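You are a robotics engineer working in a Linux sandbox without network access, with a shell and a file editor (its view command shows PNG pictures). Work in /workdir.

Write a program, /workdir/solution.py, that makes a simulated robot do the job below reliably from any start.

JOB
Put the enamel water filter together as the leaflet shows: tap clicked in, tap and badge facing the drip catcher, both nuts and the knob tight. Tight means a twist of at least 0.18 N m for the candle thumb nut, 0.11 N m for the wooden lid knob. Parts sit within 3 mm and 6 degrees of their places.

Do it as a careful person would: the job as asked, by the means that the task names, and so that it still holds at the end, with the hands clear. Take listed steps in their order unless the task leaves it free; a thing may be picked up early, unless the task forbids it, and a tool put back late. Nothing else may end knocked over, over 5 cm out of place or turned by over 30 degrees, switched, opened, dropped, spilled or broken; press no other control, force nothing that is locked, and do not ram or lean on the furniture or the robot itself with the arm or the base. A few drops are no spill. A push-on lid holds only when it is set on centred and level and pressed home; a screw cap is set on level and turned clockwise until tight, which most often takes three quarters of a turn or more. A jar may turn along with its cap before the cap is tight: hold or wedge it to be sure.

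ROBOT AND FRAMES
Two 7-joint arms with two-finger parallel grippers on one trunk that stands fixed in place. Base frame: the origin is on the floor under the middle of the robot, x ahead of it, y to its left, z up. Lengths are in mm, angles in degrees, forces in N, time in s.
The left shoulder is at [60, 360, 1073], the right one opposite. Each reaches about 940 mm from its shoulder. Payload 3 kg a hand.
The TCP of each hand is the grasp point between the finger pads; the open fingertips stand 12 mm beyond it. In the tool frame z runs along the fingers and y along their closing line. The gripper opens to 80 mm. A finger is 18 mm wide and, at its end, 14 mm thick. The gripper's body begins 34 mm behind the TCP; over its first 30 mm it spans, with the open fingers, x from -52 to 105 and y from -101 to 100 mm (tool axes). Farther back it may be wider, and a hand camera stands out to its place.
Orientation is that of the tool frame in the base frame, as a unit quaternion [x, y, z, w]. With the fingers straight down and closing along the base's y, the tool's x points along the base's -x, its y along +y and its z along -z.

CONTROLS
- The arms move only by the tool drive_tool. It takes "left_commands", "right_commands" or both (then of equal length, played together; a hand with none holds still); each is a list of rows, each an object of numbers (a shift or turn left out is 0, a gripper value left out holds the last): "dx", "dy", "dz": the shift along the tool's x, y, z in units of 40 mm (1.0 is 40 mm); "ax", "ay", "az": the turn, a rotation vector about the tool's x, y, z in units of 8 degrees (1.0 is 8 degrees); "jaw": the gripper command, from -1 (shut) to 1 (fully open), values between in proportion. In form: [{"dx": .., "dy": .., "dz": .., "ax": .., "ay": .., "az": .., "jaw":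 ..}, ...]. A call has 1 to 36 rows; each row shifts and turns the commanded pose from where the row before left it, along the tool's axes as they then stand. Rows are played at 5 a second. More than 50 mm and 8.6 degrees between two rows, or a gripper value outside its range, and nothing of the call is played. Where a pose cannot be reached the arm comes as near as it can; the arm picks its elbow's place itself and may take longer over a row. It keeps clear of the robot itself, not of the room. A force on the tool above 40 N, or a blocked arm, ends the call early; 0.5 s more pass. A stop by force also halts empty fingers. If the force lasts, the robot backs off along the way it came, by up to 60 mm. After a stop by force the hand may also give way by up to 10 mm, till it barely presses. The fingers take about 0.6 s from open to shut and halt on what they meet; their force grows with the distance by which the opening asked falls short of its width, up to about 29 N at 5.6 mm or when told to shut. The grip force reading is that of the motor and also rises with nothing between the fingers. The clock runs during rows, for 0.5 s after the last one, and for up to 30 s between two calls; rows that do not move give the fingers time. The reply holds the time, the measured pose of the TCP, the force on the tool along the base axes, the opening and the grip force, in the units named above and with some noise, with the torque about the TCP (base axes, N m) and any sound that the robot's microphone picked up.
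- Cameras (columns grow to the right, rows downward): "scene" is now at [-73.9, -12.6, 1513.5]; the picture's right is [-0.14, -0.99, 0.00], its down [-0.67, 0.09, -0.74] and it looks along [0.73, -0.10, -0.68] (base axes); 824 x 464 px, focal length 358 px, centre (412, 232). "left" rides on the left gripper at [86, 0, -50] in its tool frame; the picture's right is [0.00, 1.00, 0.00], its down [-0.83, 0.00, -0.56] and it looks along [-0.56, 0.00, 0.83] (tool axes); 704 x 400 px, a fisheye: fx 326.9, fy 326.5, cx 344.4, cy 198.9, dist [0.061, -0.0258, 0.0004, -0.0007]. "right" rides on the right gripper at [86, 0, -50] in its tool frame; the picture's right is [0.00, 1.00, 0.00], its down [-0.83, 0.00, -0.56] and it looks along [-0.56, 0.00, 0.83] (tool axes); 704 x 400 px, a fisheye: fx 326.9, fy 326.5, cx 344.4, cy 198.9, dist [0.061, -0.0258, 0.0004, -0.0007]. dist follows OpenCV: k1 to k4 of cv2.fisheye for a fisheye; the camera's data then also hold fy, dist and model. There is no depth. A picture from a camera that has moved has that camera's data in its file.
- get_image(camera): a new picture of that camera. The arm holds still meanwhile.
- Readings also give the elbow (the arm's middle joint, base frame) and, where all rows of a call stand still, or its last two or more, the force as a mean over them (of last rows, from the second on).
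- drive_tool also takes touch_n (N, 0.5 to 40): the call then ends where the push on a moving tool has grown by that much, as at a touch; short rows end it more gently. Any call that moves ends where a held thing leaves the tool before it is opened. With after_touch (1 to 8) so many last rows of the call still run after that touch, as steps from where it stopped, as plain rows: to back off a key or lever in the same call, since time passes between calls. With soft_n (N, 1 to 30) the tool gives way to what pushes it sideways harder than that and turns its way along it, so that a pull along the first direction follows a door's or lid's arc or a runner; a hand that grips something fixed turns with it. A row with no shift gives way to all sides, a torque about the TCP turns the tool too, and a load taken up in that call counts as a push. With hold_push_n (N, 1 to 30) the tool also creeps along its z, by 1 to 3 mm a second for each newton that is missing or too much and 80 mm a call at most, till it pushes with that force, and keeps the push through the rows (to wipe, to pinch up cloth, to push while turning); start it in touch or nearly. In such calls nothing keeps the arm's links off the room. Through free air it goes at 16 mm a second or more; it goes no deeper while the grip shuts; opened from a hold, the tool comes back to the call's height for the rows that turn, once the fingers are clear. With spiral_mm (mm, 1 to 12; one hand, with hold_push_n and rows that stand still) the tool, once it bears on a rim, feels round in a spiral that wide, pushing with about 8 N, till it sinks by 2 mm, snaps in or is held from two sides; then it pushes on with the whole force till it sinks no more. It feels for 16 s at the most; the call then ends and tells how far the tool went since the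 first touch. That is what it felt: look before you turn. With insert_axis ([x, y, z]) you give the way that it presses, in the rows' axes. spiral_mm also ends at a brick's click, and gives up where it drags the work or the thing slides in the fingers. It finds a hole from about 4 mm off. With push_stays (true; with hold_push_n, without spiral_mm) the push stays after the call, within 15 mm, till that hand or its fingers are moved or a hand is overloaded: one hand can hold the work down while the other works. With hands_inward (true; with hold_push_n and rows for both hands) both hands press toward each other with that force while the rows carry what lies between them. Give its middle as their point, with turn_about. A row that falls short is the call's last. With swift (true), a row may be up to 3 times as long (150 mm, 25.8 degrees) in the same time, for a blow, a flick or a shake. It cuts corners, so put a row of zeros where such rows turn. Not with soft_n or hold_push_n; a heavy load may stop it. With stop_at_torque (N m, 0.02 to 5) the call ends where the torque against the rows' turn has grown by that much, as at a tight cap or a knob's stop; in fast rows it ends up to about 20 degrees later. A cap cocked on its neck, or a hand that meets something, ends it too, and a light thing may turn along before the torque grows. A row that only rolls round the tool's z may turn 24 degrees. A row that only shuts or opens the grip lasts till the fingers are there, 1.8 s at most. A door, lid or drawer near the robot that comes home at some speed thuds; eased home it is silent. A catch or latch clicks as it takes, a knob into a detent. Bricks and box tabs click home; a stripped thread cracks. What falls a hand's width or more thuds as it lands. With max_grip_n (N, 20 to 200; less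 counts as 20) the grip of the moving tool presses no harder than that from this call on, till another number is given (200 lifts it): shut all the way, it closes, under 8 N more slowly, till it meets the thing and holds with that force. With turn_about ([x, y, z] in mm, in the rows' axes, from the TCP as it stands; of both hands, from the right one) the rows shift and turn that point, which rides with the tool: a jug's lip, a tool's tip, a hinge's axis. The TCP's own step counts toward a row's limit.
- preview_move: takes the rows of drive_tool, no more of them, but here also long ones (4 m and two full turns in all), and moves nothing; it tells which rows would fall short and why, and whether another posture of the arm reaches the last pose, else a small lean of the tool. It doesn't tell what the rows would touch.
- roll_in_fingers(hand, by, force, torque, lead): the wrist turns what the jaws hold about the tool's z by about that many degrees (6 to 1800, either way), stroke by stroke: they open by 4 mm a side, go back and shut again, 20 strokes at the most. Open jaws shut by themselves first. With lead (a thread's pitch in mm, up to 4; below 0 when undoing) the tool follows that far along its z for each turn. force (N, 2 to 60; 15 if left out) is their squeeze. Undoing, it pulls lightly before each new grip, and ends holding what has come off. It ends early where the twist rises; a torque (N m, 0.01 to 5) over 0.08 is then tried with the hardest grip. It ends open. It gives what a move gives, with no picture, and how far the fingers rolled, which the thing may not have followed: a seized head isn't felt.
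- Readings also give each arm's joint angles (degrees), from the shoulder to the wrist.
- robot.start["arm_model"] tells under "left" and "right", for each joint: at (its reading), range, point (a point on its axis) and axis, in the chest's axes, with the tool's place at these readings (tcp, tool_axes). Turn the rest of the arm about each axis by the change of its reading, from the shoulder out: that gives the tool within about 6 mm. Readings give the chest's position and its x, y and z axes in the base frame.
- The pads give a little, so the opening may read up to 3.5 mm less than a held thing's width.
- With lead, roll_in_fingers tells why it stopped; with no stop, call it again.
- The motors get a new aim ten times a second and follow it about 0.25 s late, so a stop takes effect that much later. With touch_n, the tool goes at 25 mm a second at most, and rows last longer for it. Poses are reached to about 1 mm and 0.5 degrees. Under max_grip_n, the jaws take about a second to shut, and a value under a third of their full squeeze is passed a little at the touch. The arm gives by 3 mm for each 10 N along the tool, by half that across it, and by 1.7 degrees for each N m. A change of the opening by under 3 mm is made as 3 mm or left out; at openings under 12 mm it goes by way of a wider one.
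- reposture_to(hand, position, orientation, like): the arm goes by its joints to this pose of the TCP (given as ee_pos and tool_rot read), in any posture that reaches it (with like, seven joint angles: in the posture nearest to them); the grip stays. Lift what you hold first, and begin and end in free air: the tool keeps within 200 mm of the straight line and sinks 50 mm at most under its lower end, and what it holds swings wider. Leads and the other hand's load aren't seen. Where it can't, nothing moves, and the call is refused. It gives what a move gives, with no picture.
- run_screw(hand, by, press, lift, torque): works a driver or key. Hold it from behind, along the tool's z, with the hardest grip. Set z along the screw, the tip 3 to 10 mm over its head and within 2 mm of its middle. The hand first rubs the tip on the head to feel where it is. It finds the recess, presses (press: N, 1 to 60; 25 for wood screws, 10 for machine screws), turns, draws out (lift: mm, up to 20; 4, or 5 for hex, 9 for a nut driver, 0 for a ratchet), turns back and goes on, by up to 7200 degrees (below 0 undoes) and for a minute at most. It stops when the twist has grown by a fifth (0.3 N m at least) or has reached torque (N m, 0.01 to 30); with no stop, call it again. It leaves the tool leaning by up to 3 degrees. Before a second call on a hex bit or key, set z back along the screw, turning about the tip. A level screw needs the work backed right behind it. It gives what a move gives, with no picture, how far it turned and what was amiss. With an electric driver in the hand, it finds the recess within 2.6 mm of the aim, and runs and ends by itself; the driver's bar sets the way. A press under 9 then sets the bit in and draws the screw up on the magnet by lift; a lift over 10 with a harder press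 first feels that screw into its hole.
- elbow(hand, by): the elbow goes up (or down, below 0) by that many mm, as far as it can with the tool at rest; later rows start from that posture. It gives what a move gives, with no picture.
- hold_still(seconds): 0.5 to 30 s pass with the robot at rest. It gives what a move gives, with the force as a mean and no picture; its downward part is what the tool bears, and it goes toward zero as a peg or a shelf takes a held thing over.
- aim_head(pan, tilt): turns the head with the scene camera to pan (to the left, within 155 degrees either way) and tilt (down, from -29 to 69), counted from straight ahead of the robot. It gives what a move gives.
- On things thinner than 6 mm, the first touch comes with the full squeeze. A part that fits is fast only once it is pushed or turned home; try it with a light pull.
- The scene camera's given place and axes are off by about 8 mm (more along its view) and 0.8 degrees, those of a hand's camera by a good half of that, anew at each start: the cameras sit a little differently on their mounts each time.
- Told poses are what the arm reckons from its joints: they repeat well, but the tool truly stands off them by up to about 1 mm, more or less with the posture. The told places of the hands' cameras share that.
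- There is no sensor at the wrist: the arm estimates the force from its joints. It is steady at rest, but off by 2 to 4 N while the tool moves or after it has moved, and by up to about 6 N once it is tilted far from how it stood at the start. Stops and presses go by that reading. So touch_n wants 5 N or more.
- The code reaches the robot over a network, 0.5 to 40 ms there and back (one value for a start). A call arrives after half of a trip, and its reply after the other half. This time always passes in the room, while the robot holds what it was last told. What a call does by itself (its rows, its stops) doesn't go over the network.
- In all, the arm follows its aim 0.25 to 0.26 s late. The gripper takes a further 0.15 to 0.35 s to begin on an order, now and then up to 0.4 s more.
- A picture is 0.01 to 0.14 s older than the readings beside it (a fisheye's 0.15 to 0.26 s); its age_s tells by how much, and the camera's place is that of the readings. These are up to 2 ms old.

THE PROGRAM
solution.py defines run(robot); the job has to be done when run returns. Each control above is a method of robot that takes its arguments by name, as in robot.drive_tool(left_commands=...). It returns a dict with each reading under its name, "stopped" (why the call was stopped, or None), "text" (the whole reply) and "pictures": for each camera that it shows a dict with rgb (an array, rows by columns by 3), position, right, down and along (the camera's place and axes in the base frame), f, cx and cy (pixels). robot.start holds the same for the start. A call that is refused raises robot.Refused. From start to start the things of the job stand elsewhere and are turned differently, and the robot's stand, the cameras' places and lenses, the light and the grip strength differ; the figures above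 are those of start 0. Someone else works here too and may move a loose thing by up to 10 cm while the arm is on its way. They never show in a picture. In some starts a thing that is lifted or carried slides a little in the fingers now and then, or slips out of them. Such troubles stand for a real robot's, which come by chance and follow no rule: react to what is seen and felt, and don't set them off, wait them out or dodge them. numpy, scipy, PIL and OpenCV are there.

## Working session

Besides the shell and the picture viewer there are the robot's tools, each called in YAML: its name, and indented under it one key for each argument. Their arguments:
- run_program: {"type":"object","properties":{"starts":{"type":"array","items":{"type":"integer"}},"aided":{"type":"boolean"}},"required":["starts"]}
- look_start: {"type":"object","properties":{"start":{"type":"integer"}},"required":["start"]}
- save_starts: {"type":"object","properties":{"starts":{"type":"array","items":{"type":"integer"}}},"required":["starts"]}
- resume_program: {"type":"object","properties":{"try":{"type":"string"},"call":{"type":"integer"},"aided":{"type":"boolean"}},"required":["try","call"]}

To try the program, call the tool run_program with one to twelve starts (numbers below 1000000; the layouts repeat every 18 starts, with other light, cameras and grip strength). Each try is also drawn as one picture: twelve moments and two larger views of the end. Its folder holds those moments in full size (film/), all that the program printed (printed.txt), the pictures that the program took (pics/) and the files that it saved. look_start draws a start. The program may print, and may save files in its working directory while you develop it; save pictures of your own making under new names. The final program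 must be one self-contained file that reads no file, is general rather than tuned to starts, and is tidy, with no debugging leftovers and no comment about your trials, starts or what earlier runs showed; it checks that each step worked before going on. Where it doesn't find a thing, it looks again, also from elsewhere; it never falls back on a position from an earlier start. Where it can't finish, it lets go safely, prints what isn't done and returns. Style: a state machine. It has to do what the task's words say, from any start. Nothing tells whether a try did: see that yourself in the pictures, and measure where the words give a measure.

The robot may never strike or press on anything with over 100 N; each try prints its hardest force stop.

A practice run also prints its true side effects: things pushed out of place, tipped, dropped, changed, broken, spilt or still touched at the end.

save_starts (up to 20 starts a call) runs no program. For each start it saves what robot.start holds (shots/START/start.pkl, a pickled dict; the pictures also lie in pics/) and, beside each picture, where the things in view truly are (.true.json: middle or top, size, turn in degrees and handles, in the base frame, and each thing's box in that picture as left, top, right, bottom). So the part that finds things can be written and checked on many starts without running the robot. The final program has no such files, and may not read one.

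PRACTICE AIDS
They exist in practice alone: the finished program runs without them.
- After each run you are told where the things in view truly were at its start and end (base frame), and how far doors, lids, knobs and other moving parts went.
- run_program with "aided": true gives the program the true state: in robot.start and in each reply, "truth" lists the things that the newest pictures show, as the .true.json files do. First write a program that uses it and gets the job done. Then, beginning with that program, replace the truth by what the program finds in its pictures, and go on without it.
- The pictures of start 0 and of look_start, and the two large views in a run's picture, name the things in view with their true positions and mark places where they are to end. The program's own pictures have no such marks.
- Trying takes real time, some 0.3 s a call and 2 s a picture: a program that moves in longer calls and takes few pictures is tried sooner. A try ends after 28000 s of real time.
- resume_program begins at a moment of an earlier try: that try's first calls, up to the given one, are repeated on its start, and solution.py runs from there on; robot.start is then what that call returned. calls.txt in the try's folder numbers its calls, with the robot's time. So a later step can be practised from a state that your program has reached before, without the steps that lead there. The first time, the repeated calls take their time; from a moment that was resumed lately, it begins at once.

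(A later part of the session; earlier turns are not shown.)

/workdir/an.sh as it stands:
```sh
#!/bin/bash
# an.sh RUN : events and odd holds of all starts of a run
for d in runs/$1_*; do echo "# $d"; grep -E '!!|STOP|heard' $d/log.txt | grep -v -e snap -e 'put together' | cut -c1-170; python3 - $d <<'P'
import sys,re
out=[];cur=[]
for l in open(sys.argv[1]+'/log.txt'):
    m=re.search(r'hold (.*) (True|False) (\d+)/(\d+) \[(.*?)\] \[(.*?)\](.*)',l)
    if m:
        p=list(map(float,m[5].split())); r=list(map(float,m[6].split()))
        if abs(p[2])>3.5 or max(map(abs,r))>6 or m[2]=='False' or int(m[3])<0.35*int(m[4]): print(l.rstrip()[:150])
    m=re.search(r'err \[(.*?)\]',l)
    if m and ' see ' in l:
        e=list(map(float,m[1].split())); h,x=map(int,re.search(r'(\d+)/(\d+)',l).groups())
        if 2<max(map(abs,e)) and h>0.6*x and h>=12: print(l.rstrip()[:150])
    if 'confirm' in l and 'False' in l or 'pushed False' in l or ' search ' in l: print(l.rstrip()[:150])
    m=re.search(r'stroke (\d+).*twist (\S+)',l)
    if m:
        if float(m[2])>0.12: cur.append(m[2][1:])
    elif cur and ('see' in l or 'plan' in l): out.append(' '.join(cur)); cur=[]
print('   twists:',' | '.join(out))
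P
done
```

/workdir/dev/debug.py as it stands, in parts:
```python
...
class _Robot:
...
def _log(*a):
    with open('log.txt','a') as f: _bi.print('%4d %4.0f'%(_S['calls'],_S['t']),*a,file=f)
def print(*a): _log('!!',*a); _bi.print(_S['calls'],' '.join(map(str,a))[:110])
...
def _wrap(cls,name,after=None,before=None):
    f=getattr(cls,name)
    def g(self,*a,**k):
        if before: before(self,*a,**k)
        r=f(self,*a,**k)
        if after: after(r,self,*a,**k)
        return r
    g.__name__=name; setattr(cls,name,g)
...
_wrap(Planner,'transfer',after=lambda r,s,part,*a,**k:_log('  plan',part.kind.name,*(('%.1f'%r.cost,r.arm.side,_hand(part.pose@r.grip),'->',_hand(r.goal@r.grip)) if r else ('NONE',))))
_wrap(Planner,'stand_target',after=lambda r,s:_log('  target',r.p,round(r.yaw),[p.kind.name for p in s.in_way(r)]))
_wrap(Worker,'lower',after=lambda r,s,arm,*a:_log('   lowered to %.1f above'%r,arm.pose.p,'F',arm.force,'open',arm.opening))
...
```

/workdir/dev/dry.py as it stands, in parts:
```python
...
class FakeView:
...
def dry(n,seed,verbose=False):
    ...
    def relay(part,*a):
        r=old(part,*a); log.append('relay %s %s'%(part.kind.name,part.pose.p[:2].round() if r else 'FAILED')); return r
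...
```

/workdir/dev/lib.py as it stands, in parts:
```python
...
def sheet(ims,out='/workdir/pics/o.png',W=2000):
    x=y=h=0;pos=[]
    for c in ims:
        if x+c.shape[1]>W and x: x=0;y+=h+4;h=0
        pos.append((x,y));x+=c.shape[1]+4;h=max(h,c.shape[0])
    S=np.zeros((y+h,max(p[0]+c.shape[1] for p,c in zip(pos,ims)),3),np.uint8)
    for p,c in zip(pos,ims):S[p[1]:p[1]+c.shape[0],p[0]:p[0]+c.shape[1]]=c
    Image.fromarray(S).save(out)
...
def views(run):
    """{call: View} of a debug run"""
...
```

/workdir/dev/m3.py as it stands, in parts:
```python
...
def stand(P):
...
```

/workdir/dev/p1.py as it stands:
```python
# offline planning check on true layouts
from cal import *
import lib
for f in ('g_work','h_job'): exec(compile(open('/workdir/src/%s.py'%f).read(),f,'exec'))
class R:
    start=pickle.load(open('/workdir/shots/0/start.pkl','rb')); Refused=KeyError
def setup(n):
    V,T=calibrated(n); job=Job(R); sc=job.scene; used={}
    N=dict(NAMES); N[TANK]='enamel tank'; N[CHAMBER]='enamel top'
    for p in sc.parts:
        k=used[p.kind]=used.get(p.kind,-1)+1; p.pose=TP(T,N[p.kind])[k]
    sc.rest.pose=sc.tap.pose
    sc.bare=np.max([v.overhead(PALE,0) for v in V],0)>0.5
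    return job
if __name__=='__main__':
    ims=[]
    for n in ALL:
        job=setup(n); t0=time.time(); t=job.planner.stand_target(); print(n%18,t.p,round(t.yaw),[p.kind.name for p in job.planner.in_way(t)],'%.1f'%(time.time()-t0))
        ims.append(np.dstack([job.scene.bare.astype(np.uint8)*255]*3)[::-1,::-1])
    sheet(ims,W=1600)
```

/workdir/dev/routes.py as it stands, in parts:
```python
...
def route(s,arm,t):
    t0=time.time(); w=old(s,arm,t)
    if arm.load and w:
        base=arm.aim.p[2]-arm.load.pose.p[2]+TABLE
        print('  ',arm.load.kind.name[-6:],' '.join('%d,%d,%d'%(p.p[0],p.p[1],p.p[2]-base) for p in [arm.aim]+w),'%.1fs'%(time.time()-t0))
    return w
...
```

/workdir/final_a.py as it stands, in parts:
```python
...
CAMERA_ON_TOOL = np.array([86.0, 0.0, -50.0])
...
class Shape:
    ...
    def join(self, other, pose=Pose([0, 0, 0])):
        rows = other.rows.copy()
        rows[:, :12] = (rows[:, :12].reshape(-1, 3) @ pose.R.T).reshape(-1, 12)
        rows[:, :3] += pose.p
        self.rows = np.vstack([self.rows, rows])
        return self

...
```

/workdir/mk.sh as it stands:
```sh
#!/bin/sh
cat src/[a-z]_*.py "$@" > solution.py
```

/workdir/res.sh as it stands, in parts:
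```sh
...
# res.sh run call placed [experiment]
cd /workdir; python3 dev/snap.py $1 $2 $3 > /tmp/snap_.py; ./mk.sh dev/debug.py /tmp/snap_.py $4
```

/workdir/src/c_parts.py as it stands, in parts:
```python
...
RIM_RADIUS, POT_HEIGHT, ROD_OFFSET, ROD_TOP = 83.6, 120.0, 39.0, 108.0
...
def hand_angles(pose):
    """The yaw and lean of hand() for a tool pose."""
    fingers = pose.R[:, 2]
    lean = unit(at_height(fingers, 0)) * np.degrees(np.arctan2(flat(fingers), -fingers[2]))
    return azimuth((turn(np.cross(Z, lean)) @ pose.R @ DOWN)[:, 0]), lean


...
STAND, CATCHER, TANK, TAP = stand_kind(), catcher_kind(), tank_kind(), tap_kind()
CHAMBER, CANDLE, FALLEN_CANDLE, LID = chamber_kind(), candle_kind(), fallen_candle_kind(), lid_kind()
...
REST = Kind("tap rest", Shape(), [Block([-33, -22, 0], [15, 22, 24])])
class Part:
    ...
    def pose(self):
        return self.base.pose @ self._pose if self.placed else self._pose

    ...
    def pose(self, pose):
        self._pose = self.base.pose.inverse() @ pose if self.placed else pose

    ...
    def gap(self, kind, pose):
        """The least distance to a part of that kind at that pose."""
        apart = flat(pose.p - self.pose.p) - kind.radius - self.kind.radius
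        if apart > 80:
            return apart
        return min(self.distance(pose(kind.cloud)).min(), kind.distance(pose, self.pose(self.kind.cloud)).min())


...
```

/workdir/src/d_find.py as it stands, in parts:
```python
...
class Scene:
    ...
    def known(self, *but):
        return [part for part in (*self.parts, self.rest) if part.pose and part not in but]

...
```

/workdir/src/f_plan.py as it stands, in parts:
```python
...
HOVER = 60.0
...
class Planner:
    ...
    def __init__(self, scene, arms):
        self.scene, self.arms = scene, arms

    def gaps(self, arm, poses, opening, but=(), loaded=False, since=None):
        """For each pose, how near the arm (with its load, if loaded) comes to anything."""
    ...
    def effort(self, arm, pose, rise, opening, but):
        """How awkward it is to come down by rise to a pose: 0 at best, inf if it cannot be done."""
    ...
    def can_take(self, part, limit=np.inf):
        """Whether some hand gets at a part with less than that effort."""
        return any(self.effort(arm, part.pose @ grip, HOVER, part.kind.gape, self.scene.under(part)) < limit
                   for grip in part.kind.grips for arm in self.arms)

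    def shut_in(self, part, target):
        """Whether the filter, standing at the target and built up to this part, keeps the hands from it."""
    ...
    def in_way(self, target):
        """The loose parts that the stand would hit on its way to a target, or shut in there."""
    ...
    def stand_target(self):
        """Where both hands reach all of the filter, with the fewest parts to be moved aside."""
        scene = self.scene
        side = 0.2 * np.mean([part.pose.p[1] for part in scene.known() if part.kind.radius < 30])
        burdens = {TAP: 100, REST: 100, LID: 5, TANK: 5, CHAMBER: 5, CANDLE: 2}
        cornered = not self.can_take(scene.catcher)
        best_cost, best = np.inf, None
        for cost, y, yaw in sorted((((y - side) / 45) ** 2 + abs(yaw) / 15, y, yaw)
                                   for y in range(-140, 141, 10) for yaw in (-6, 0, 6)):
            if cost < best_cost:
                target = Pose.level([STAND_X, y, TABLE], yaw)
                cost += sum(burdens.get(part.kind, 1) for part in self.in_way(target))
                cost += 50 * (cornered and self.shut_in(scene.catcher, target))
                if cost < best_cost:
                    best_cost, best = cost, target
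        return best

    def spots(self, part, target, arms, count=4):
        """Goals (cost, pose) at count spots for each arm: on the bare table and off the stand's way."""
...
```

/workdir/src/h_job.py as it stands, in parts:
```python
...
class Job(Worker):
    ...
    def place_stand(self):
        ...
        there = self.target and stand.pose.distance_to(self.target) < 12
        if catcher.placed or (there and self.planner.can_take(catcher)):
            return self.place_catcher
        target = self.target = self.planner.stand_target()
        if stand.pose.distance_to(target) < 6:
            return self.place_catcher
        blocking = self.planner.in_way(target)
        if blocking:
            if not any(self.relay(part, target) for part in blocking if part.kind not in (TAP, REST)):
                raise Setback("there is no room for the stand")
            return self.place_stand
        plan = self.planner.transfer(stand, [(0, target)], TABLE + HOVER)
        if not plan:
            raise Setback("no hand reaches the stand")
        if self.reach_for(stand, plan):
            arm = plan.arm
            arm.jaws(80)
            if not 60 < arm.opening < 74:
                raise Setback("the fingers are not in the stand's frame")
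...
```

```bash
cd /workdir/dev; cat > /tmp/t15.py <<'EOF'
import sys; sys.path.insert(0,'/workdir/dev')
from dry import *
n=[n for n in ALL if n%18==15][0]
job=dry(n,int(sys.argv[1])); sc=job.scene; pl=job.planner
print('; '.join('%s %s'%(p.kind.name,p.pose.p[:2].round()) for p in sc.known()))
c=sc.chamber
for arm in job.arms:
    E=sorted((round(pl.effort(arm,c.pose@g,HOVER,c.kind.gape,(c,)),1),(c.pose@g).p.round().tolist(),round(hand_angles(c.pose@g)[0]),round(np.linalg.norm(hand_angles(g)[1])),bool(g(CAMERA_ON_TOOL)[2]>POT_HEIGHT)) for g in c.kind.grips)
    print(arm.side,[e for e in E[:6] if e[0]<1e9])
t=job.target
print(t.p,[p.kind.name for p in pl.in_way(t)],pl.shut_in(c,t),c.gap(STAND,sc.stand.pose))
print([(round(c_,1),p.p) for c_,p in pl.spots(c,t,job.arms,50)[::24]])
EOF
(python3 /tmp/t15.py 2 > /tmp/d0.txt & python3 /tmp/t15.py 3 > /tmp/d1.txt; wait); cat /tmp/d0.txt /tmp/d1.txt | grep -v BAD | sed 's/np.float64//g' | cut -c1-900
```

```text
tank [757. 343.]; top chamber [ 916. -125.]; stand [830. 110.]; lid [728. 617.]; filter candle [ 698. -395.]; filter candle [ 694. -174.]; lid knob [ 834. -328.]; thumb nut [ 740. -276.]; thumb nut [ 574. -325.]; candle seal [ 650. -276.]; candle seal [ 794. -438.]; drip catcher [577. 307.]; tap [605. 423.]; tap rest [605. 423.]
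left []
right [((2.3), [840.0, -91.0, 839.0], 66, 30, False), ((2.3), [882.0, -201.0, 839.0], -24, 30, False), ((2.4), [863.0, -190.0, 839.0], -39, 30, False), ((2.4), [863.0, -190.0, 839.0], 141, 30, True), ((2.4), [882.0, -201.0, 839.0], 156, 30, True), ((2.5), [851.0, -72.0, 839.0], 51, 30, False)]
[662. -30. 730.] ['top chamber'] False 35.146092074842045
[]
tank [705.  10.]; top chamber [899. -44.]; stand [662.  10.]; lid [728. 617.]; filter candle [ 698. -395.]; filter candle [ 694. -174.]; lid knob [ 834. -328.]; thumb nut [ 740. -276.]; thumb nut [ 574. -325.]; candle seal [ 650. -276.]; candle seal [ 794. -438.]; drip catcher [559.  10.]; tap [587.   8.]; tap rest [605. 423.]
left []
right []
[662.  10. 730.] [] True 8.946954655902118
[]
```

```bash
cd /workdir; python3 - <<'EOF'
import sys; sys.path.insert(0,'/workdir/dev'); from sub import sub
f='src/f_plan.py'
sub(f,'''        self.scene, self.arms = scene, arms
''','''        self.scene, self.arms = scene, arms
        self.immovable = {scene.tap, scene.rest}
''')
sub(f,'''        burdens = {TAP: 100, REST: 100, LID: 5, TANK: 5, CHAMBER: 5, CANDLE: 2}
        cornered = not self.can_take(scene.catcher)
''','''        burdens, cornered = {LID: 5, TANK: 5, CHAMBER: 5, CANDLE: 2}, not self.can_take(scene.catcher)
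''')
sub(f,'''                cost += sum(burdens.get(part.kind, 1) for part in self.in_way(target))
''','''                for part in self.in_way(target):
                    cost += 100 if part in self.immovable else burdens.get(part.kind, 1)
''')
sub('src/h_job.py','''            if not any(self.relay(part, target) for part in blocking if part.kind not in (TAP, REST)):
                raise''','''            if not any(self.relay(part, target) for part in blocking if part.kind not in (TAP, REST)):
                self.planner.immovable.update(blocking)
                raise''')
sub('dev/debug.py','''_wrap(Planner,'stand_target\'''','''_wrap(Planner,'route',after=lambda r,s,arm,t:arm.load and _log('   route',' '.join('%d,%d,%d'%tuple(p.p) for p in [arm.aim]+(r or []))))
_wrap(Planner,'stand_target\'''')
EOF
cd dev; python3 dry.py 2 15 | cut -c1-700; cd ..; ./mk.sh dev/debug.py; python3 -c "print([(s,s%18) for s in range(1020,1040)])"
```

```text
15 2 OK  40.0 43s relay thumb nut [ 740. -276.]; relay candle seal [ 650. -276.]; mover candle seal [577.  49.]->[551.  95.]; relay candle seal [ 794. -438.]; mover stand [764.  96.]->[830. 110.]; relay top chamber FAILED; place_stand: there is no room for the stand; relay drip catcher [596. 246.]; relay filter candle [ 650. -204.]; relay thumb nut [614. 282.]; mover thumb nut [ 574. -325.]->[ 554. -293.]; relay lid knob [650. 246.]
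[(1020, 12), (1021, 13), (1022, 14), (1023, 15), (1024, 16), (1025, 17), (1026, 0), (1027, 1), (1028, 2), (1029, 3), (1030, 4), (1031, 5), (1032, 6), (1033, 7), (1034, 8), (1035, 9), (1036, 10), (1037, 11), (1038, 12), (1039, 13)]
```

run_program:
  starts: [2010,2011,2012,2013,2014,2015,2016,2017,2018,2021,2023,2022]
  aided: true

```text
start 2010: the program ran to its end; ended at 1934 s after 1184 calls; force stops 0; side effects: none; picture: runs/063_start2010/film.png
truly, at the start (base frame, mm): oak filter stand middle [775.0, 77.0, 767.0], turned -92.0 degrees; drip catcher middle [672.0, 333.0, 741.0], turned -71.0 degrees; enamel tank middle [839.0, 308.0, 790.0], turned -71.0 degrees; enamel top chamber middle [914.0, -175.0, 790.0], turned 27.0 degrees; candle seal middle [662.0, -77.0, 735.0], turned -28.0 degrees; filter candle middle [595.0, -345.0, 766.0], turned -76.0 degrees; candle seal middle [780.0, -349.0, 735.0], turned -176.0 degrees; filter candle middle [715.0, -144.0, 766.0], turned -140.0 degrees; enamel lid middle [770.0, 559.0, 755.0], turned 103.0 degrees; push-in tap middle [614.0, 437.0, 772.0], turned -55.0 degrees; candle thumb nut middle [593.0, -58.0, 737.0], turned 168.0 degrees; candle thumb nut middle [596.0, -121.0, 737.0], turned 144.0 degrees; wooden lid knob middle [660.0, -297.0, 741.0], turned 63.0 degrees; tap rest middle [608.0, 432.0, 742.0], turned -55.0 degrees
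truly, at the end (base frame, mm): oak filter stand middle [663.0, 13.0, 767.0], turned -89.0 degrees; drip catcher middle [559.0, 10.0, 755.0], turned -89.0 degrees; enamel tank middle [706.0, 15.0, 856.0], turned -90.0 degrees; enamel top chamber middle [706.0, 14.0, 966.0], turned -88.0 degrees; enamel lid middle [706.0, 15.0, 1044.0], turned 12.0 degrees; push-in tap middle [588.0, 15.0, 837.0], turned -90.0 degrees; wooden lid knob middle [706.0, 15.0, 1070.0], turned 90.0 degrees; tap rest middle [607.0, 432.0, 742.0], turned -55.0 degrees
truly, parts that move: yellow mailer right inner wall turns from 90 (shut) to 0 (open) degrees: 0 at the start, 0 to 0 on the way, 0 at the end
1184 The water filter is put together.

start 2011: the program ran to its end; ended at 1716 s after 1046 calls; force stops 0; side effects: none; picture: runs/063_start2011/film.png
truly, at the start (base frame, mm): oak filter stand middle [763.0, -54.0, 767.0], turned -90.0 degrees; drip catcher middle [597.0, 178.0, 741.0], turned 100.0 degrees; enamel tank middle [798.0, 165.0, 790.0], turned -90.0 degrees; enamel top chamber middle [809.0, -301.0, 790.0], turned -89.0 degrees; candle seal middle [624.0, 90.0, 735.0], turned -140.0 degrees; filter candle middle [612.0, -533.0, 766.0], turned 85.0 degrees; candle seal middle [567.0, -208.0, 735.0], turned 114.0 degrees; filter candle middle [738.0, -440.0, 766.0], turned 164.0 degrees; enamel lid middle [820.0, 420.0, 755.0], turned 66.0 degrees; push-in tap middle [609.0, 280.0, 772.0], turned -73.0 degrees; candle thumb nut middle [575.0, -86.0, 737.0], turned 136.0 degrees; candle thumb nut middle [777.0, -520.0, 737.0], turned 43.0 degrees; wooden lid knob middle [670.0, -386.0, 741.0], turned -99.0 degrees; tap rest middle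 [601.0, 277.0, 742.0], turned -73.0 degrees
truly, at the end (base frame, mm): oak filter stand middle [665.0, -72.0, 767.0], turned -90.0 degrees; drip catcher middle [561.0, -72.0, 755.0], turned 90.0 degrees; enamel tank middle [709.0, -72.0, 856.0], turned -90.0 degrees; enamel top chamber middle [708.0, -71.0, 966.0], turned -90.0 degrees; enamel lid middle [709.0, -70.0, 1044.0], turned 30.0 degrees; push-in tap middle [591.0, -71.0, 837.0], turned -90.0 degrees; wooden lid knob middle [709.0, -70.0, 1070.0], turned -61.0 degrees; tap rest middle [601.0, 277.0, 742.0], turned -73.0 degrees; bean packet middle [728.0, 690.0, 750.0], turned -6.0 degrees
truly, parts that move: yellow mailer right inner wall turns from 90 (shut) to 0 (open) degrees: 0 at the start, 0 to 0 on the way, 0 at the end
1046 The water filter is put together.

start 2012: the program ran to its end; ended at 1636 s after 984 calls; force stops 0; side effects: none; picture: runs/063_start2012/film.png
truly, at the start (base frame, mm): oak filter stand middle [784.0, -18.0, 767.0], turned -85.0 degrees; drip catcher middle [626.0, 234.0, 741.0], turned 122.0 degrees; enamel tank middle [833.0, 204.0, 790.0], turned -88.0 degrees; enamel top chamber middle [794.0, -270.0, 790.0], turned -93.0 degrees; candle seal middle [648.0, -409.0, 735.0], turned 20.0 degrees; filter candle middle [651.0, -171.0, 766.0], turned -169.0 degrees; candle seal middle [550.0, -372.0, 735.0], turned -60.0 degrees; filter candle middle [790.0, -429.0, 766.0], turned 26.0 degrees; enamel lid middle [828.0, 454.0, 755.0], turned -140.0 degrees; push-in tap middle [640.0, 366.0, 772.0], turned -103.0 degrees; candle thumb nut middle [651.0, -336.0, 737.0], turned -140.0 degrees; candle thumb nut middle [670.0,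 -533.0, 737.0], turned -129.0 degrees; wooden lid knob middle [622.0, -246.0, 741.0], turned -127.0 degrees; tap rest middle [632.0, 368.0, 742.0], turned -103.0 degrees
truly, at the end (base frame, mm): oak filter stand middle [664.0, -28.0, 767.0], turned -89.0 degrees; drip catcher middle [560.0, -29.0, 755.0], turned 91.0 degrees; enamel tank middle [707.0, -27.0, 856.0], turned -89.0 degrees; enamel top chamber middle [706.0, -27.0, 966.0], turned -89.0 degrees; enamel lid middle [707.0, -27.0, 1044.0], turned 138.0 degrees; push-in tap middle [589.0, -28.0, 837.0], turned -89.0 degrees; wooden lid knob middle [707.0, -27.0, 1070.0], turned -103.0 degrees; tap rest middle [632.0, 368.0, 742.0], turned -103.0 degrees; bean packet middle [728.0, 740.0, 750.0], turned -6.0 degrees
984 The water filter is put together.

start 2013: the program ran to its end; ended at 2059 s after 1267 calls; force stops 0; side effects: none; picture: runs/063_start2013/film.png
truly, at the start (base frame, mm): oak filter stand middle [764.0, 96.0, 767.0], turned -86.0 degrees; drip catcher middle [577.0, 307.0, 741.0], turned 125.0 degrees; enamel tank middle [757.0, 343.0, 790.0], turned 86.0 degrees; enamel top chamber middle [916.0, -125.0, 790.0], turned 6.0 degrees; candle seal middle [679.0, -96.0, 735.0], turned -44.0 degrees; filter candle middle [698.0, -395.0, 766.0], turned -87.0 degrees; candle seal middle [577.0, 49.0, 735.0], turned 52.0 degrees; filter candle middle [694.0, -174.0, 766.0], turned -140.0 degrees; enamel lid middle [728.0, 617.0, 755.0], turned 52.0 degrees; push-in tap middle [605.0, 423.0, 772.0], turned -61.0 degrees; candle thumb nut middle [576.0, 151.0, 737.0], turned -167.0 degrees; candle thumb nut middle [574.0, -325.0, 737.0], turned -51.0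 degrees; wooden lid knob middle [834.0, -328.0, 741.0], turned -4.0 degrees; tap rest middle [598.0, 419.0, 742.0], turned -61.0 degrees
truly, at the end (base frame, mm): oak filter stand middle [665.0, 13.0, 767.0], turned -89.0 degrees; drip catcher middle [561.0, 13.0, 755.0], turned -89.0 degrees; enamel tank middle [709.0, 14.0, 856.0], turned -90.0 degrees; enamel top chamber middle [708.0, 15.0, 966.0], turned -90.0 degrees; enamel lid middle [707.0, 16.0, 1044.0], turned -41.0 degrees; push-in tap middle [591.0, 14.0, 837.0], turned -90.0 degrees; wooden lid knob middle [707.0, 16.0, 1070.0], turned -14.0 degrees; tap rest middle [598.0, 419.0, 742.0], turned -61.0 degrees
truly, parts that move: yellow mailer right inner wall turns from 90 (shut) to 0 (open) degrees: 0 at the start, 0 to 0 on the way, 0 at the end
1071 fit_knob: the lid knob is no longer in the fingers
1267 The water filter is put together.

start 2014: the program ran to its end; ended at 1722 s after 1044 calls; force stops 0; side effects: none; picture: runs/063_start2014/film.png
truly, at the start (base frame, mm): oak filter stand middle [825.0, -84.0, 767.0], turned -76.0 degrees; drip catcher middle [589.0, 19.0, 741.0], turned -20.0 degrees; enamel tank middle [806.0, 170.0, 790.0], turned -3.0 degrees; enamel top chamber middle [818.0, -327.0, 790.0], turned -95.0 degrees; candle seal middle [602.0, -203.0, 735.0], turned -101.0 degrees; filter candle middle [704.0, -554.0, 766.0], turned -76.0 degrees; candle seal middle [685.0, -328.0, 735.0], turned -78.0 degrees; filter candle middle [667.0, -388.0, 766.0], turned -93.0 degrees; enamel lid middle [746.0, 415.0, 755.0], turned 87.0 degrees; push-in tap middle [606.0, 199.0, 772.0], turned -126.0 degrees; candle thumb nut middle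 [769.0, -453.0, 737.0], turned 86.0 degrees; candle thumb nut middle [624.0, -104.0, 737.0], turned -171.0 degrees; wooden lid knob middle [614.0, -265.0, 741.0], turned -21.0 degrees; tap rest middle [600.0, 203.0, 742.0], turned -126.0 degrees
truly, at the end (base frame, mm): oak filter stand middle [664.0, -51.0, 767.0], turned -96.0 degrees; drip catcher middle [561.0, -39.0, 755.0], turned 84.0 degrees; enamel tank middle [708.0, -56.0, 856.0], turned -96.0 degrees; enamel top chamber middle [707.0, -56.0, 966.0], turned -96.0 degrees; enamel lid middle [707.0, -56.0, 1044.0], turned 49.0 degrees; push-in tap middle [590.0, -44.0, 837.0], turned -96.0 degrees; wooden lid knob middle [707.0, -56.0, 1070.0], turned -30.0 degrees; bean packet middle [728.0, 640.0, 750.0], turned -6.0 degrees
truly, parts that move: yellow mailer right inner wall turns from 90 (shut) to 0 (open) degrees: 0 at the start, 0 to 0 on the way, 0 at the end
1044 The water filter is put together.

start 2015: the program ran to its end; ended at 1774 s after 1062 calls; force stops 0; side effects: none; picture: runs/063_start2015/film.png
truly, at the start (base frame, mm): oak filter stand middle [839.0, 36.0, 767.0], turned -85.0 degrees; drip catcher middle [640.0, 255.0, 741.0], turned 32.0 degrees; enamel tank middle [820.0, 288.0, 790.0], turned 9.0 degrees; enamel top chamber middle [815.0, -234.0, 790.0], turned 153.0 degrees; candle seal middle [652.0, 38.0, 735.0], turned -100.0 degrees; filter candle middle [653.0, -340.0, 766.0], turned -138.0 degrees; candle seal middle [568.0, -435.0, 735.0], turned -178.0 degrees; filter candle middle [621.0, -238.0, 766.0], turned -54.0 degrees; enamel lid middle [717.0, 530.0, 755.0], turned -95.0 degrees; push-in tap middle [634.0, 371.0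, 772.0], turned -91.0 degrees; candle thumb nut middle [580.0, -167.0, 737.0], turned -166.0 degrees; candle thumb nut middle [597.0, -78.0, 737.0], turned 124.0 degrees; wooden lid knob middle [559.0, -16.0, 741.0], turned -18.0 degrees; tap rest middle [626.0, 371.0, 742.0], turned -91.0 degrees
truly, at the end (base frame, mm): oak filter stand middle [664.0, -27.0, 767.0], turned -89.0 degrees; drip catcher middle [560.0, -29.0, 755.0], turned -89.0 degrees; enamel tank middle [707.0, -26.0, 856.0], turned -89.0 degrees; enamel top chamber middle [706.0, -27.0, 966.0], turned -89.0 degrees; enamel lid middle [707.0, -28.0, 1044.0], turned -172.0 degrees; push-in tap middle [589.0, -29.0, 837.0], turned -89.0 degrees; wooden lid knob middle [707.0, -28.0, 1070.0], turned 8.0 degrees; tap rest middle [626.0, 371.0, 742.0], turned -91.0 degrees
1062 The water filter is put together.

start 2016: the program ran to its end; ended at 1710 s after 1014 calls; force stops 0; side effects: none; picture: runs/063_start2016/film.png
truly, at the start (base frame, mm): oak filter stand middle [812.0, -127.0, 767.0], turned -88.0 degrees; drip catcher middle [629.0, 91.0, 741.0], turned -79.0 degrees; enamel tank middle [853.0, 143.0, 790.0], turned -139.0 degrees; enamel top chamber middle [807.0, -337.0, 790.0], turned -89.0 degrees; candle seal middle [595.0, -37.0, 735.0], turned -99.0 degrees; filter candle middle [656.0, -389.0, 766.0], turned -82.0 degrees; candle seal middle [804.0, -525.0, 735.0], turned 121.0 degrees; filter candle middle [887.0, -560.0, 766.0], turned -118.0 degrees; enamel lid middle [816.0, 416.0, 755.0], turned 157.0 degrees; push-in tap middle [686.0, 185.0, 772.0], turned -109.0 degrees; candle thumb nut middle [608.0, -241.0, 737.0], turned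 -161.0 degrees; candle thumb nut middle [741.0, -558.0, 737.0], turned -172.0 degrees; wooden lid knob middle [673.0, -605.0, 741.0], turned -35.0 degrees
truly, at the end (base frame, mm): oak filter stand middle [665.0, -84.0, 767.0], turned -91.0 degrees; drip catcher middle [561.0, -83.0, 755.0], turned -91.0 degrees; enamel tank middle [709.0, -84.0, 856.0], turned -91.0 degrees; enamel top chamber middle [710.0, -84.0, 966.0], turned -93.0 degrees; enamel lid middle [709.0, -85.0, 1044.0], turned 122.0 degrees; push-in tap middle [591.0, -82.0, 837.0], turned -91.0 degrees; wooden lid knob middle [709.0, -85.0, 1070.0], turned 35.0 degrees; bean packet middle [728.0, 640.0, 750.0], turned -6.0 degrees
truly, parts that move: yellow mailer right inner wall turns from 90 (shut) to 0 (open) degrees: 0 at the start, 0 to 0 on the way, 0 at the end
1014 The water filter is put together.

start 2017: the program ran to its end; ended at 1889 s after 1156 calls; force stops 0; side effects: none; picture: runs/063_start2017/film.png
truly, at the start (base frame, mm): oak filter stand middle [769.0, 41.0, 767.0], turned -87.0 degrees; drip catcher middle [574.0, 310.0, 741.0], turned -89.0 degrees; enamel tank middle [818.0, 308.0, 790.0], turned -106.0 degrees; enamel top chamber middle [833.0, -172.0, 790.0], turned -92.0 degrees; candle seal middle [583.0, -61.0, 735.0], turned 13.0 degrees; filter candle middle [738.0, -372.0, 766.0], turned -11.0 degrees; candle seal middle [674.0, -234.0, 735.0], turned -14.0 degrees; filter candle middle [627.0, -134.0, 766.0], turned -55.0 degrees; enamel lid middle [745.0, 581.0, 755.0], turned 152.0 degrees; push-in tap middle [615.0, 412.0, 772.0], turned -104.0 degrees; candle thumb nut middle [585.0, 23.0, 737.0], turned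 -75.0 degrees; candle thumb nut middle [635.0, -373.0, 737.0], turned 100.0 degrees; wooden lid knob middle [866.0, -330.0, 741.0], turned 96.0 degrees; tap rest middle [607.0, 414.0, 742.0], turned -104.0 degrees
truly, at the end (base frame, mm): oak filter stand middle [666.0, 10.0, 767.0], turned -84.0 degrees; drip catcher middle [563.0, 0.0, 755.0], turned -84.0 degrees; enamel tank middle [709.0, 16.0, 856.0], turned -84.0 degrees; enamel top chamber middle [710.0, 16.0, 966.0], turned -83.0 degrees; enamel lid middle [710.0, 18.0, 1044.0], turned 64.0 degrees; push-in tap middle [591.0, 4.0, 837.0], turned -84.0 degrees; wooden lid knob middle [710.0, 18.0, 1070.0], turned 81.0 degrees; tap rest middle [607.0, 414.0, 742.0], turned -104.0 degrees
truly, parts that move: yellow mailer right inner wall turns from 90 (shut) to 0 (open) degrees: 0 at the start, 0 to 0 on the way, 0 at the end
1156 The water filter is put together.

start 2018: the program ran to its end; ended at 1788 s after 1094 calls; force stops 0; side effects: none; picture: runs/063_start2018/film.png
truly, at the start (base frame, mm): oak filter stand middle [791.0, 102.0, 767.0], turned -86.0 degrees; drip catcher middle [563.0, 249.0, 741.0], turned -82.0 degrees; enamel tank middle [886.0, 333.0, 790.0], turned -86.0 degrees; enamel top chamber middle [929.0, -167.0, 790.0], turned -32.0 degrees; candle seal middle [552.0, -81.0, 735.0], turned -156.0 degrees; filter candle middle [931.0, -332.0, 766.0], turned -50.0 degrees; candle seal middle [632.0, -358.0, 735.0], turned -169.0 degrees; filter candle middle [575.0, -230.0, 766.0], turned -107.0 degrees; enamel lid middle [827.0, 582.0, 755.0], turned 94.0 degrees; push-in tap middle [721.0, 326.0, 772.0], turned -127.0 degrees; candle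 thumb nut middle [591.0, 131.0, 737.0], turned 1.0 degrees; candle thumb nut middle [718.0, -118.0, 737.0], turned 2.0 degrees; wooden lid knob middle [774.0, -216.0, 741.0], turned -166.0 degrees; tap rest middle [714.0, 331.0, 742.0], turned -127.0 degrees
truly, at the end (base frame, mm): oak filter stand middle [665.0, -35.0, 767.0], turned -89.0 degrees; drip catcher middle [561.0, -36.0, 755.0], turned -89.0 degrees; enamel tank middle [709.0, -34.0, 856.0], turned -87.0 degrees; enamel top chamber middle [709.0, -34.0, 966.0], turned -88.0 degrees; enamel lid middle [708.0, -33.0, 1044.0], turned 17.0 degrees; push-in tap middle [591.0, -39.0, 837.0], turned -87.0 degrees; wooden lid knob middle [708.0, -33.0, 1070.0], turned -2.0 degrees; tap rest middle [714.0, 331.0, 742.0], turned -127.0 degrees
1094 The water filter is put together.

start 2021: the program ran to its end; ended at 1456 s after 970 calls; force stops 0; side effects: none; picture: runs/063_start2021/film.png
truly, at the start (base frame, mm): oak filter stand middle [776.0, 90.0, 767.0], turned -90.0 degrees; drip catcher middle [608.0, 270.0, 741.0], turned 20.0 degrees; enamel tank middle [803.0, 307.0, 790.0], turned -92.0 degrees; enamel top chamber middle [889.0, -171.0, 790.0], turned -21.0 degrees; candle seal middle [651.0, -84.0, 735.0], turned -33.0 degrees; filter candle middle [582.0, -45.0, 766.0], turned -119.0 degrees; candle seal middle [583.0, 157.0, 735.0], turned 59.0 degrees; filter candle middle [628.0, -154.0, 766.0], turned -41.0 degrees; enamel lid middle [801.0, 549.0, 755.0], turned -135.0 degrees; push-in tap middle [624.0, 451.0, 772.0], turned -92.0 degrees; candle thumb nut middle [728.0, -194.0, 737.0], turned 9.0 degrees; candle thumb nut middle [617.0,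 -340.0, 737.0], turned -172.0 degrees; wooden lid knob middle [691.0, -311.0, 741.0], turned 60.0 degrees; tap rest middle [616.0, 451.0, 742.0], turned -92.0 degrees
truly, at the end (base frame, mm): oak filter stand middle [665.0, -6.0, 767.0], turned -89.0 degrees; drip catcher middle [561.0, -8.0, 755.0], turned -89.0 degrees; enamel tank middle [708.0, -5.0, 856.0], turned -89.0 degrees; enamel top chamber middle [709.0, -4.0, 966.0], turned -88.0 degrees; filter candle middle [794.0, -385.0, 766.0], turned -89.0 degrees; filter candle middle [600.0, -95.0, 765.0], turned 9.0 degrees; enamel lid middle [801.0, 549.0, 755.0], turned -135.0 degrees; push-in tap middle [590.0, -7.0, 837.0], turned -89.0 degrees; candle thumb nut middle [728.0, -194.0, 737.0], turned 9.0 degrees; candle thumb nut middle [617.0, -340.0, 737.0], turned -172.0 degrees; wooden lid knob middle [691.0, -311.0, 741.0], turned 60.0 degrees; tap rest middle [616.0, 451.0, 742.0], turned -92.0 degrees
136 place_catcher: the drip catcher is no longer in the fingers
248 the mark of the tank is not on the near side
511 place_candles: the filter candle is no longer in the fingers
602 place_candles: the filter candle is not where it was seen last
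693 place_candles: the filter candle is not where it was seen last
785 place_candles: the filter candle is not where it was seen last
877 place_candles: the filter candle is not where it was seen last
969 place_candles: the filter candle is not where it was seen last
970 Not done: lid, filter candle, filter candle, lid knob, thumb nut, thumb nut

start 2023: the program ran to its end; ended at 1751 s after 1061 calls; force stops 0; side effects: none; picture: runs/063_start2023/film.png
truly, at the start (base frame, mm): oak filter stand middle [820.0, 33.0, 767.0], turned -94.0 degrees; drip catcher middle [687.0, 280.0, 741.0], turned -136.0 degrees; enamel tank middle [839.0, 280.0, 790.0], turned -91.0 degrees; enamel top chamber middle [816.0, -210.0, 790.0], turned -87.0 degrees; candle seal middle [571.0, -114.0, 735.0], turned 109.0 degrees; filter candle middle [654.0, -122.0, 766.0], turned -153.0 degrees; candle seal middle [854.0, -342.0, 735.0], turned -156.0 degrees; filter candle middle [648.0, -346.0, 766.0], turned 51.0 degrees; enamel lid middle [824.0, 542.0, 755.0], turned -45.0 degrees; push-in tap middle [695.0, 371.0, 772.0], turned -81.0 degrees; candle thumb nut middle [628.0, 8.0, 737.0], turned -14.0 degrees; candle thumb nut middle [648.0, -280.0, 737.0], turned -67.0 degrees; wooden lid knob middle [665.0, -412.0, 741.0], turned 74.0 degrees; tap rest middle [687.0, 370.0, 742.0], turned -81.0 degrees
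truly, at the end (base frame, mm): oak filter stand middle [663.0, 21.0, 767.0], turned -90.0 degrees; drip catcher middle [559.0, 19.0, 755.0], turned 90.0 degrees; enamel tank middle [707.0, 22.0, 856.0], turned -91.0 degrees; enamel top chamber middle [706.0, 22.0, 966.0], turned -90.0 degrees; enamel lid middle [707.0, 23.0, 1044.0], turned -159.0 degrees; push-in tap middle [589.0, 23.0, 837.0], turned -91.0 degrees; wooden lid knob middle [707.0, 23.0, 1070.0], turned -115.0 degrees; tap rest middle [687.0, 370.0, 742.0], turned -81.0 degrees
1061 The water filter is put together.

start 2022: the program ran to its end; ended at 1669 s after 1013 calls; force stops 0; side effects: none; picture: runs/063_start2022/film.png
truly, at the start (base frame, mm): oak filter stand middle [740.0, -28.0, 767.0], turned -88.0 degrees; drip catcher middle [601.0, 232.0, 741.0], turned -86.0 degrees; enamel tank middle [865.0, 210.0, 790.0], turned -83.0 degrees; enamel top chamber middle [850.0, -284.0, 790.0], turned -152.0 degrees; candle seal middle [653.0, -296.0, 735.0], turned -96.0 degrees; filter candle middle [587.0, -467.0, 766.0], turned -152.0 degrees; candle seal middle [582.0, -176.0, 735.0], turned -58.0 degrees; filter candle middle [644.0, -238.0, 766.0], turned -172.0 degrees; enamel lid middle [728.0, 513.0, 755.0], turned 140.0 degrees; push-in tap middle [690.0, 333.0, 772.0], turned -59.0 degrees; candle thumb nut middle [573.0, -238.0, 737.0], turned -45.0 degrees; candle thumb nut middle [693.0, -387.0, 737.0], turned -96.0 degrees; wooden lid knob middle [561.0, -66.0, 741.0], turned 89.0 degrees; tap rest middle [684.0, 329.0, 742.0], turned -59.0 degrees
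truly, at the end (base frame, mm): oak filter stand middle [664.0, -35.0, 767.0], turned -89.0 degrees; drip catcher middle [560.0, -37.0, 755.0], turned -89.0 degrees; enamel tank middle [708.0, -33.0, 856.0], turned -88.0 degrees; enamel top chamber middle [708.0, -33.0, 966.0], turned -90.0 degrees; enamel lid middle [709.0, -34.0, 1044.0], turned 71.0 degrees; push-in tap middle [589.0, -38.0, 837.0], turned -88.0 degrees; wooden lid knob middle [709.0, -34.0, 1070.0], turned 123.0 degrees; tap rest middle [684.0, 329.0, 742.0], turned -59.0 degrees; bean packet middle [728.0, 740.0, 750.0], turned -6.0 degrees
truly, parts that move: yellow mailer right inner wall turns from 90 (shut) to 0 (open) degrees: 0 at the start, 0 to 0 on the way, 0 at the end
224 the top chamber has slid in the fingers and is taken anew
1013 The water filter is put together.
```

```bash
cd /workdir; grep -B8 -A16 "candle is no longer" runs/063_start2021/log.txt | cut -c1-170; ./an.sh 063 2>&1 | cut -c1-200 | head -70; cd dev; python3 - <<'EOF'
from lib import *
V=views('063_start2021'); C=[c for c in V.calls if 511<c<560]; print(C)
sheet([V[c].rgb.astype(np.uint8)[::-1,::-1] for c in C[:10]][2:],W=1420)
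EOF
```

```text
 485  792     see top chamber 75/97 [709.   -3.6 907.4]  err [0.  1.4 1.4] yaw -0.0
 490  803    lowered to -0.4 above [ 710.1  -41.5 1002. ] F [0.1 0.8 0.9] open 29.6
 495  810 == place_candles
 495  810   plan filter candle 11.9 right [ 628. -153.  798.] yaw -165 lean 20 -> [ 708.   35. 1006.] yaw -73 lean 20
 500  822     see filter candle 73/79 [ 628.  -153.   730.8]  err [-0.   1.   0.8]
 504  828     see filter candle 66/70 [ 627.8 -153.3  730.7]  err [-0.2  0.7  0.7]
 510  835    route 627,-153,832 627,-153,1120 707,35,1120 707,35,1105
 511  837     STOP stopped in row 4 (right hand): the held thing left the tool; the commanded pose is now the measured one
 511  837 !! place_candles: the filter candle is no longer in the fingers
 511  837 == recover
 511  837 == take_stock
 534  869   stock missing ['filter candle']
 559  904   stock missing ['filter candle']
 582  934   stock missing ['filter candle']
 586  939     search filter candle False [ 627.1 -153.6  730. ] err [ 27.1 -58.6   1. ] tilt 90
 589  942     search filter candle False [ 627.1 -153.6  730. ] err [ 27.1 -58.6   1. ] tilt 90
 589  942     see stand 204/250 [665.1  -5.8 731. ]  err [0.1 0.2 1. ] yaw -0.1
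 589  942     see top chamber 126/136 [708.8  -3.9 907.2]  err [-0.2  0.1  1.2] yaw -0.2
 589  942     turn tank True 1.5 51/54 err [0.2 0.9 0. ] yaw 0.5
 589  942     turn top chamber True 1.6 40/40 err [-0.2  0.1 -0. ] yaw -0.4
 589  942 == stand_up
 589  942 == place_stand
 589  942 == place_catcher
 589  942 == place_tank
 589  942 == fit_tap
# runs/063_start2010
 182  305     hold tank True 65/83 [ 1.5 -0.5  6.4] [ 1.2 -0.4  0.1] err [0.1 0.7 0.8] yaw -3.0 tilt 1
 185  307     hold tank True 73/83 [ 0.8 -0.6  6.2] [ 1.2 -0.6 -0.4] err [0.7 0.8 1.3] yaw -3.0 tilt 1
 190  311     hold tank True 70/83 [ 0.6 -0.4  6.6] [ 1.1 -0.4 -0.5] err [0.1 0.5 1.1] yaw -2.4
 536  866     see thumb nut 58/60 [ 595.4 -123.3  729.9]  err [-0.6 -2.3 -0.1]
   twists: .24 .18 .15 .26 | .21 .27 .58 | .21 .21
# runs/063_start2011
  34   75     search stand False [763.2 -54.2 730. ] err [-73.8  32.8   0. ] yaw -1.6
  47   93     search stand False [763.2 -54.2 730. ] err [-73.8  32.8   0. ] yaw -1.6
  53  105     search stand False [763.2 -54.2 730. ] err [-73.8  32.8   0. ] yaw -1.6
  59  116     search stand False [763.2 -54.2 730. ] err [-73.8  32.8   0. ] yaw -1.6
  59  116     search stand False [763.2 -54.2 730. ] err [-73.8  32.8   0. ] yaw -1.6
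  62  118     search stand False [763.2 -54.2 730. ] err [-73.8  32.8   0. ] yaw -1.6
  62  118     search stand False [763.2 -54.2 730. ] err [-73.8  32.8   0. ] yaw -1.6
  65  121     search stand True [837.1 -87.4 730. ] err [ 0.1 -0.4  0. ] yaw 0.0
   twists: .21 .27 .22 .25 | .21 .29 | .16 .14 .20 .34
# runs/063_start2012
  65  128     hold drip catcher True 19/71 [ 0.1  0.  -0.4] [ 0.5 -0.2 -0.2] err [-0.4 -0.  -0. ] yaw -179.3 tilt 8
  68  130     hold drip catcher True 20/71 [ 0.1  0.  -0.4] [ 0.5 -0.2 -0.2] err [-0.2 -0.1 -0. ] yaw -179.3 tilt 8
 286  464     search filter candle True [ 574.3 -170.2  730. ] err [ 0.3 -0.2  0. ]
   twists: .28 .39 | .25 .37 | .19 .26
# runs/063_start2013
1071 1765     heard: thud
1071 1765     STOP stopped in row 14 (right hand): the held thing left the tool; the commanded pose is now the measured one
1071 1765 !! fit_knob: the lid knob is no longer in the fingers
 258  445    pushed False [563.3  10.1 840.3] [-2.9  0.6 -1.6]
 276  467    pushed False [563.1  10.2 842.2] [-2.9 -2.5 -1.7]
 319  531     hold top chamber True 11/126 [0.2 0.  0.1] [-0.4 -0.   0.4] err [1.7 3.6 5.8] yaw -0.5 tilt 4
 328  543     hold top chamber True 78/143 [-2.7  1.8  9. ] [-1.5  1.3 -2.6] err [ 0.  -0.2 -2. ] yaw 1.3 tilt 1
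 334  548     hold top chamber True 85/141 [-2.3  1.4  7.8] [-1.9  1.3 -2.6] err [ 0.9  0.5 -1.8] yaw 0.8 tilt 2
 404  655     search lid False [726.9 617.4 730. ] err [-1.1  0.4  0.5]
   twists: .20 .22 .15 .22 .28 | .24 .24 | .15 .25
# runs/063_start2014
 131  233     search thumb nut False [650.7 281.6 730. ] err [-0.3 -0.4  0. ]
 272  459     hold candle seal True 39/50 [ 0.1 -0.   3.7] [0.3 0.  0. ] err [0.7 0.8 0.2]
 276  462     hold candle seal True 35/50 [ 0.1 -0.   3.7] [0.3 0.  0. ] err [0.5 0.6 0.3]
   twists: .18 .31 | .13 .36 | .16 .20 .26
# runs/063_start2015
 441  742     search thumb nut True [ 559.4 -220.   730. ] err [-0.6 -0.   0. ]
   twists: .30 | .14 .22 .28 .14 .22 .26 | .28
# runs/063_start2016
   twists: .28 .44 | .27 .29 | .27
# runs/063_start2017
 195  321     search lid False [744.5 580.5 730. ] err [-0.5 -0.5  0.5]
   twists: .13 .17 .25 .32 | .17 .29 .22 .38 | .13 .17 .22 .48
# runs/063_start2018
 250  422     see top chamber 86/90 [ 928.5 -165.   732.2]  err [-0.5  2.   2.2] yaw 0.3
 277  453     hold top chamber True 104/126 [-1.   0.2  4.8] [-2.8 -1.2 -2.9] err [-0.8  1.1  0.9] yaw -0.6 tilt 2
 283  458     hold top chamber True 110/127 [-0.9  0.2  5.1] [-2.5 -1.2 -3.1] err [-0.7  0.8  1.3] yaw 0.1
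 493  805     hold thumb nut True 50/56 [-0.6  0.   6.2] [ 0.3  0.2 -0.2] err [-0.6 -0.3  0.5]
 499  810     hold thumb nut True 45/56 [-0.6 -0.   6.3] [ 0.3  0.2 -0.2] err [-0.4  0.   0.3]
 505  815     hold thumb nut True 43/56 [-0.5 -0.   6.2] [ 0.3  0.2 -0.2] err [-0.5  0.2  0.3] tilt 1
 511  820     hold thumb nut True 45/56 [-0.7 -0.   6.3] [ 0.3  0.2 -0.2] err [-0.1 -0.2  0.5] tilt 1
 518  829     hold thumb nut True 52/56 [-0.6 -0.1  6.3] [ 0.3  0.2 -0.2] err [-0.7  0.5  0.9]
 927 1525     see lid knob 25/33 [ 776.6 -221.7  733.4]  err [ 2.6 -5.7  3.4]
   twists: .21 .30 | .14 .20 .35 | .26
# runs/063_start2021
 136  262     STOP stopped in row 16 (right hand): the held thing left the tool; the commanded pose is now the measured one
 136  262 !! place_catcher: the drip catcher is no longer in the fingers
 248  434 !! the mark of the tank is not on the near side
 511  837     STOP stopped in row 4 (right hand): the held thing left the tool; the commanded pose is now the measured one
 511  837 !! place_candles: the filter candle is no longer in the fingers
 602  961 !! place_candles: the filter candle is not where it was seen last
 693 1083 !! place_candles: the filter candle is not where it was seen last
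 785 1206 !! place_candles: the filter candle is not where it was seen last
 877 1328 !! place_candles: the filter candle is not where it was seen last
 969 1450 !! place_candles: the filter candle is not where it was seen last
 970 1456 !! Not done: lid, filter candle, filter candle, lid knob, thumb nut, thumb nut
 586  939     search filter candle False [ 627.1 -153.6  730. ] err [ 27.1 -58.6   1. ] tilt 90
 589  942     search filter candle False [ 627.1 -153.6  730. ] err [ 27.1 -58.6   1. ] tilt 90
[516, 520, 523, 528, 531, 534, 539, 542, 545, 550, 553, 556, 559]
```

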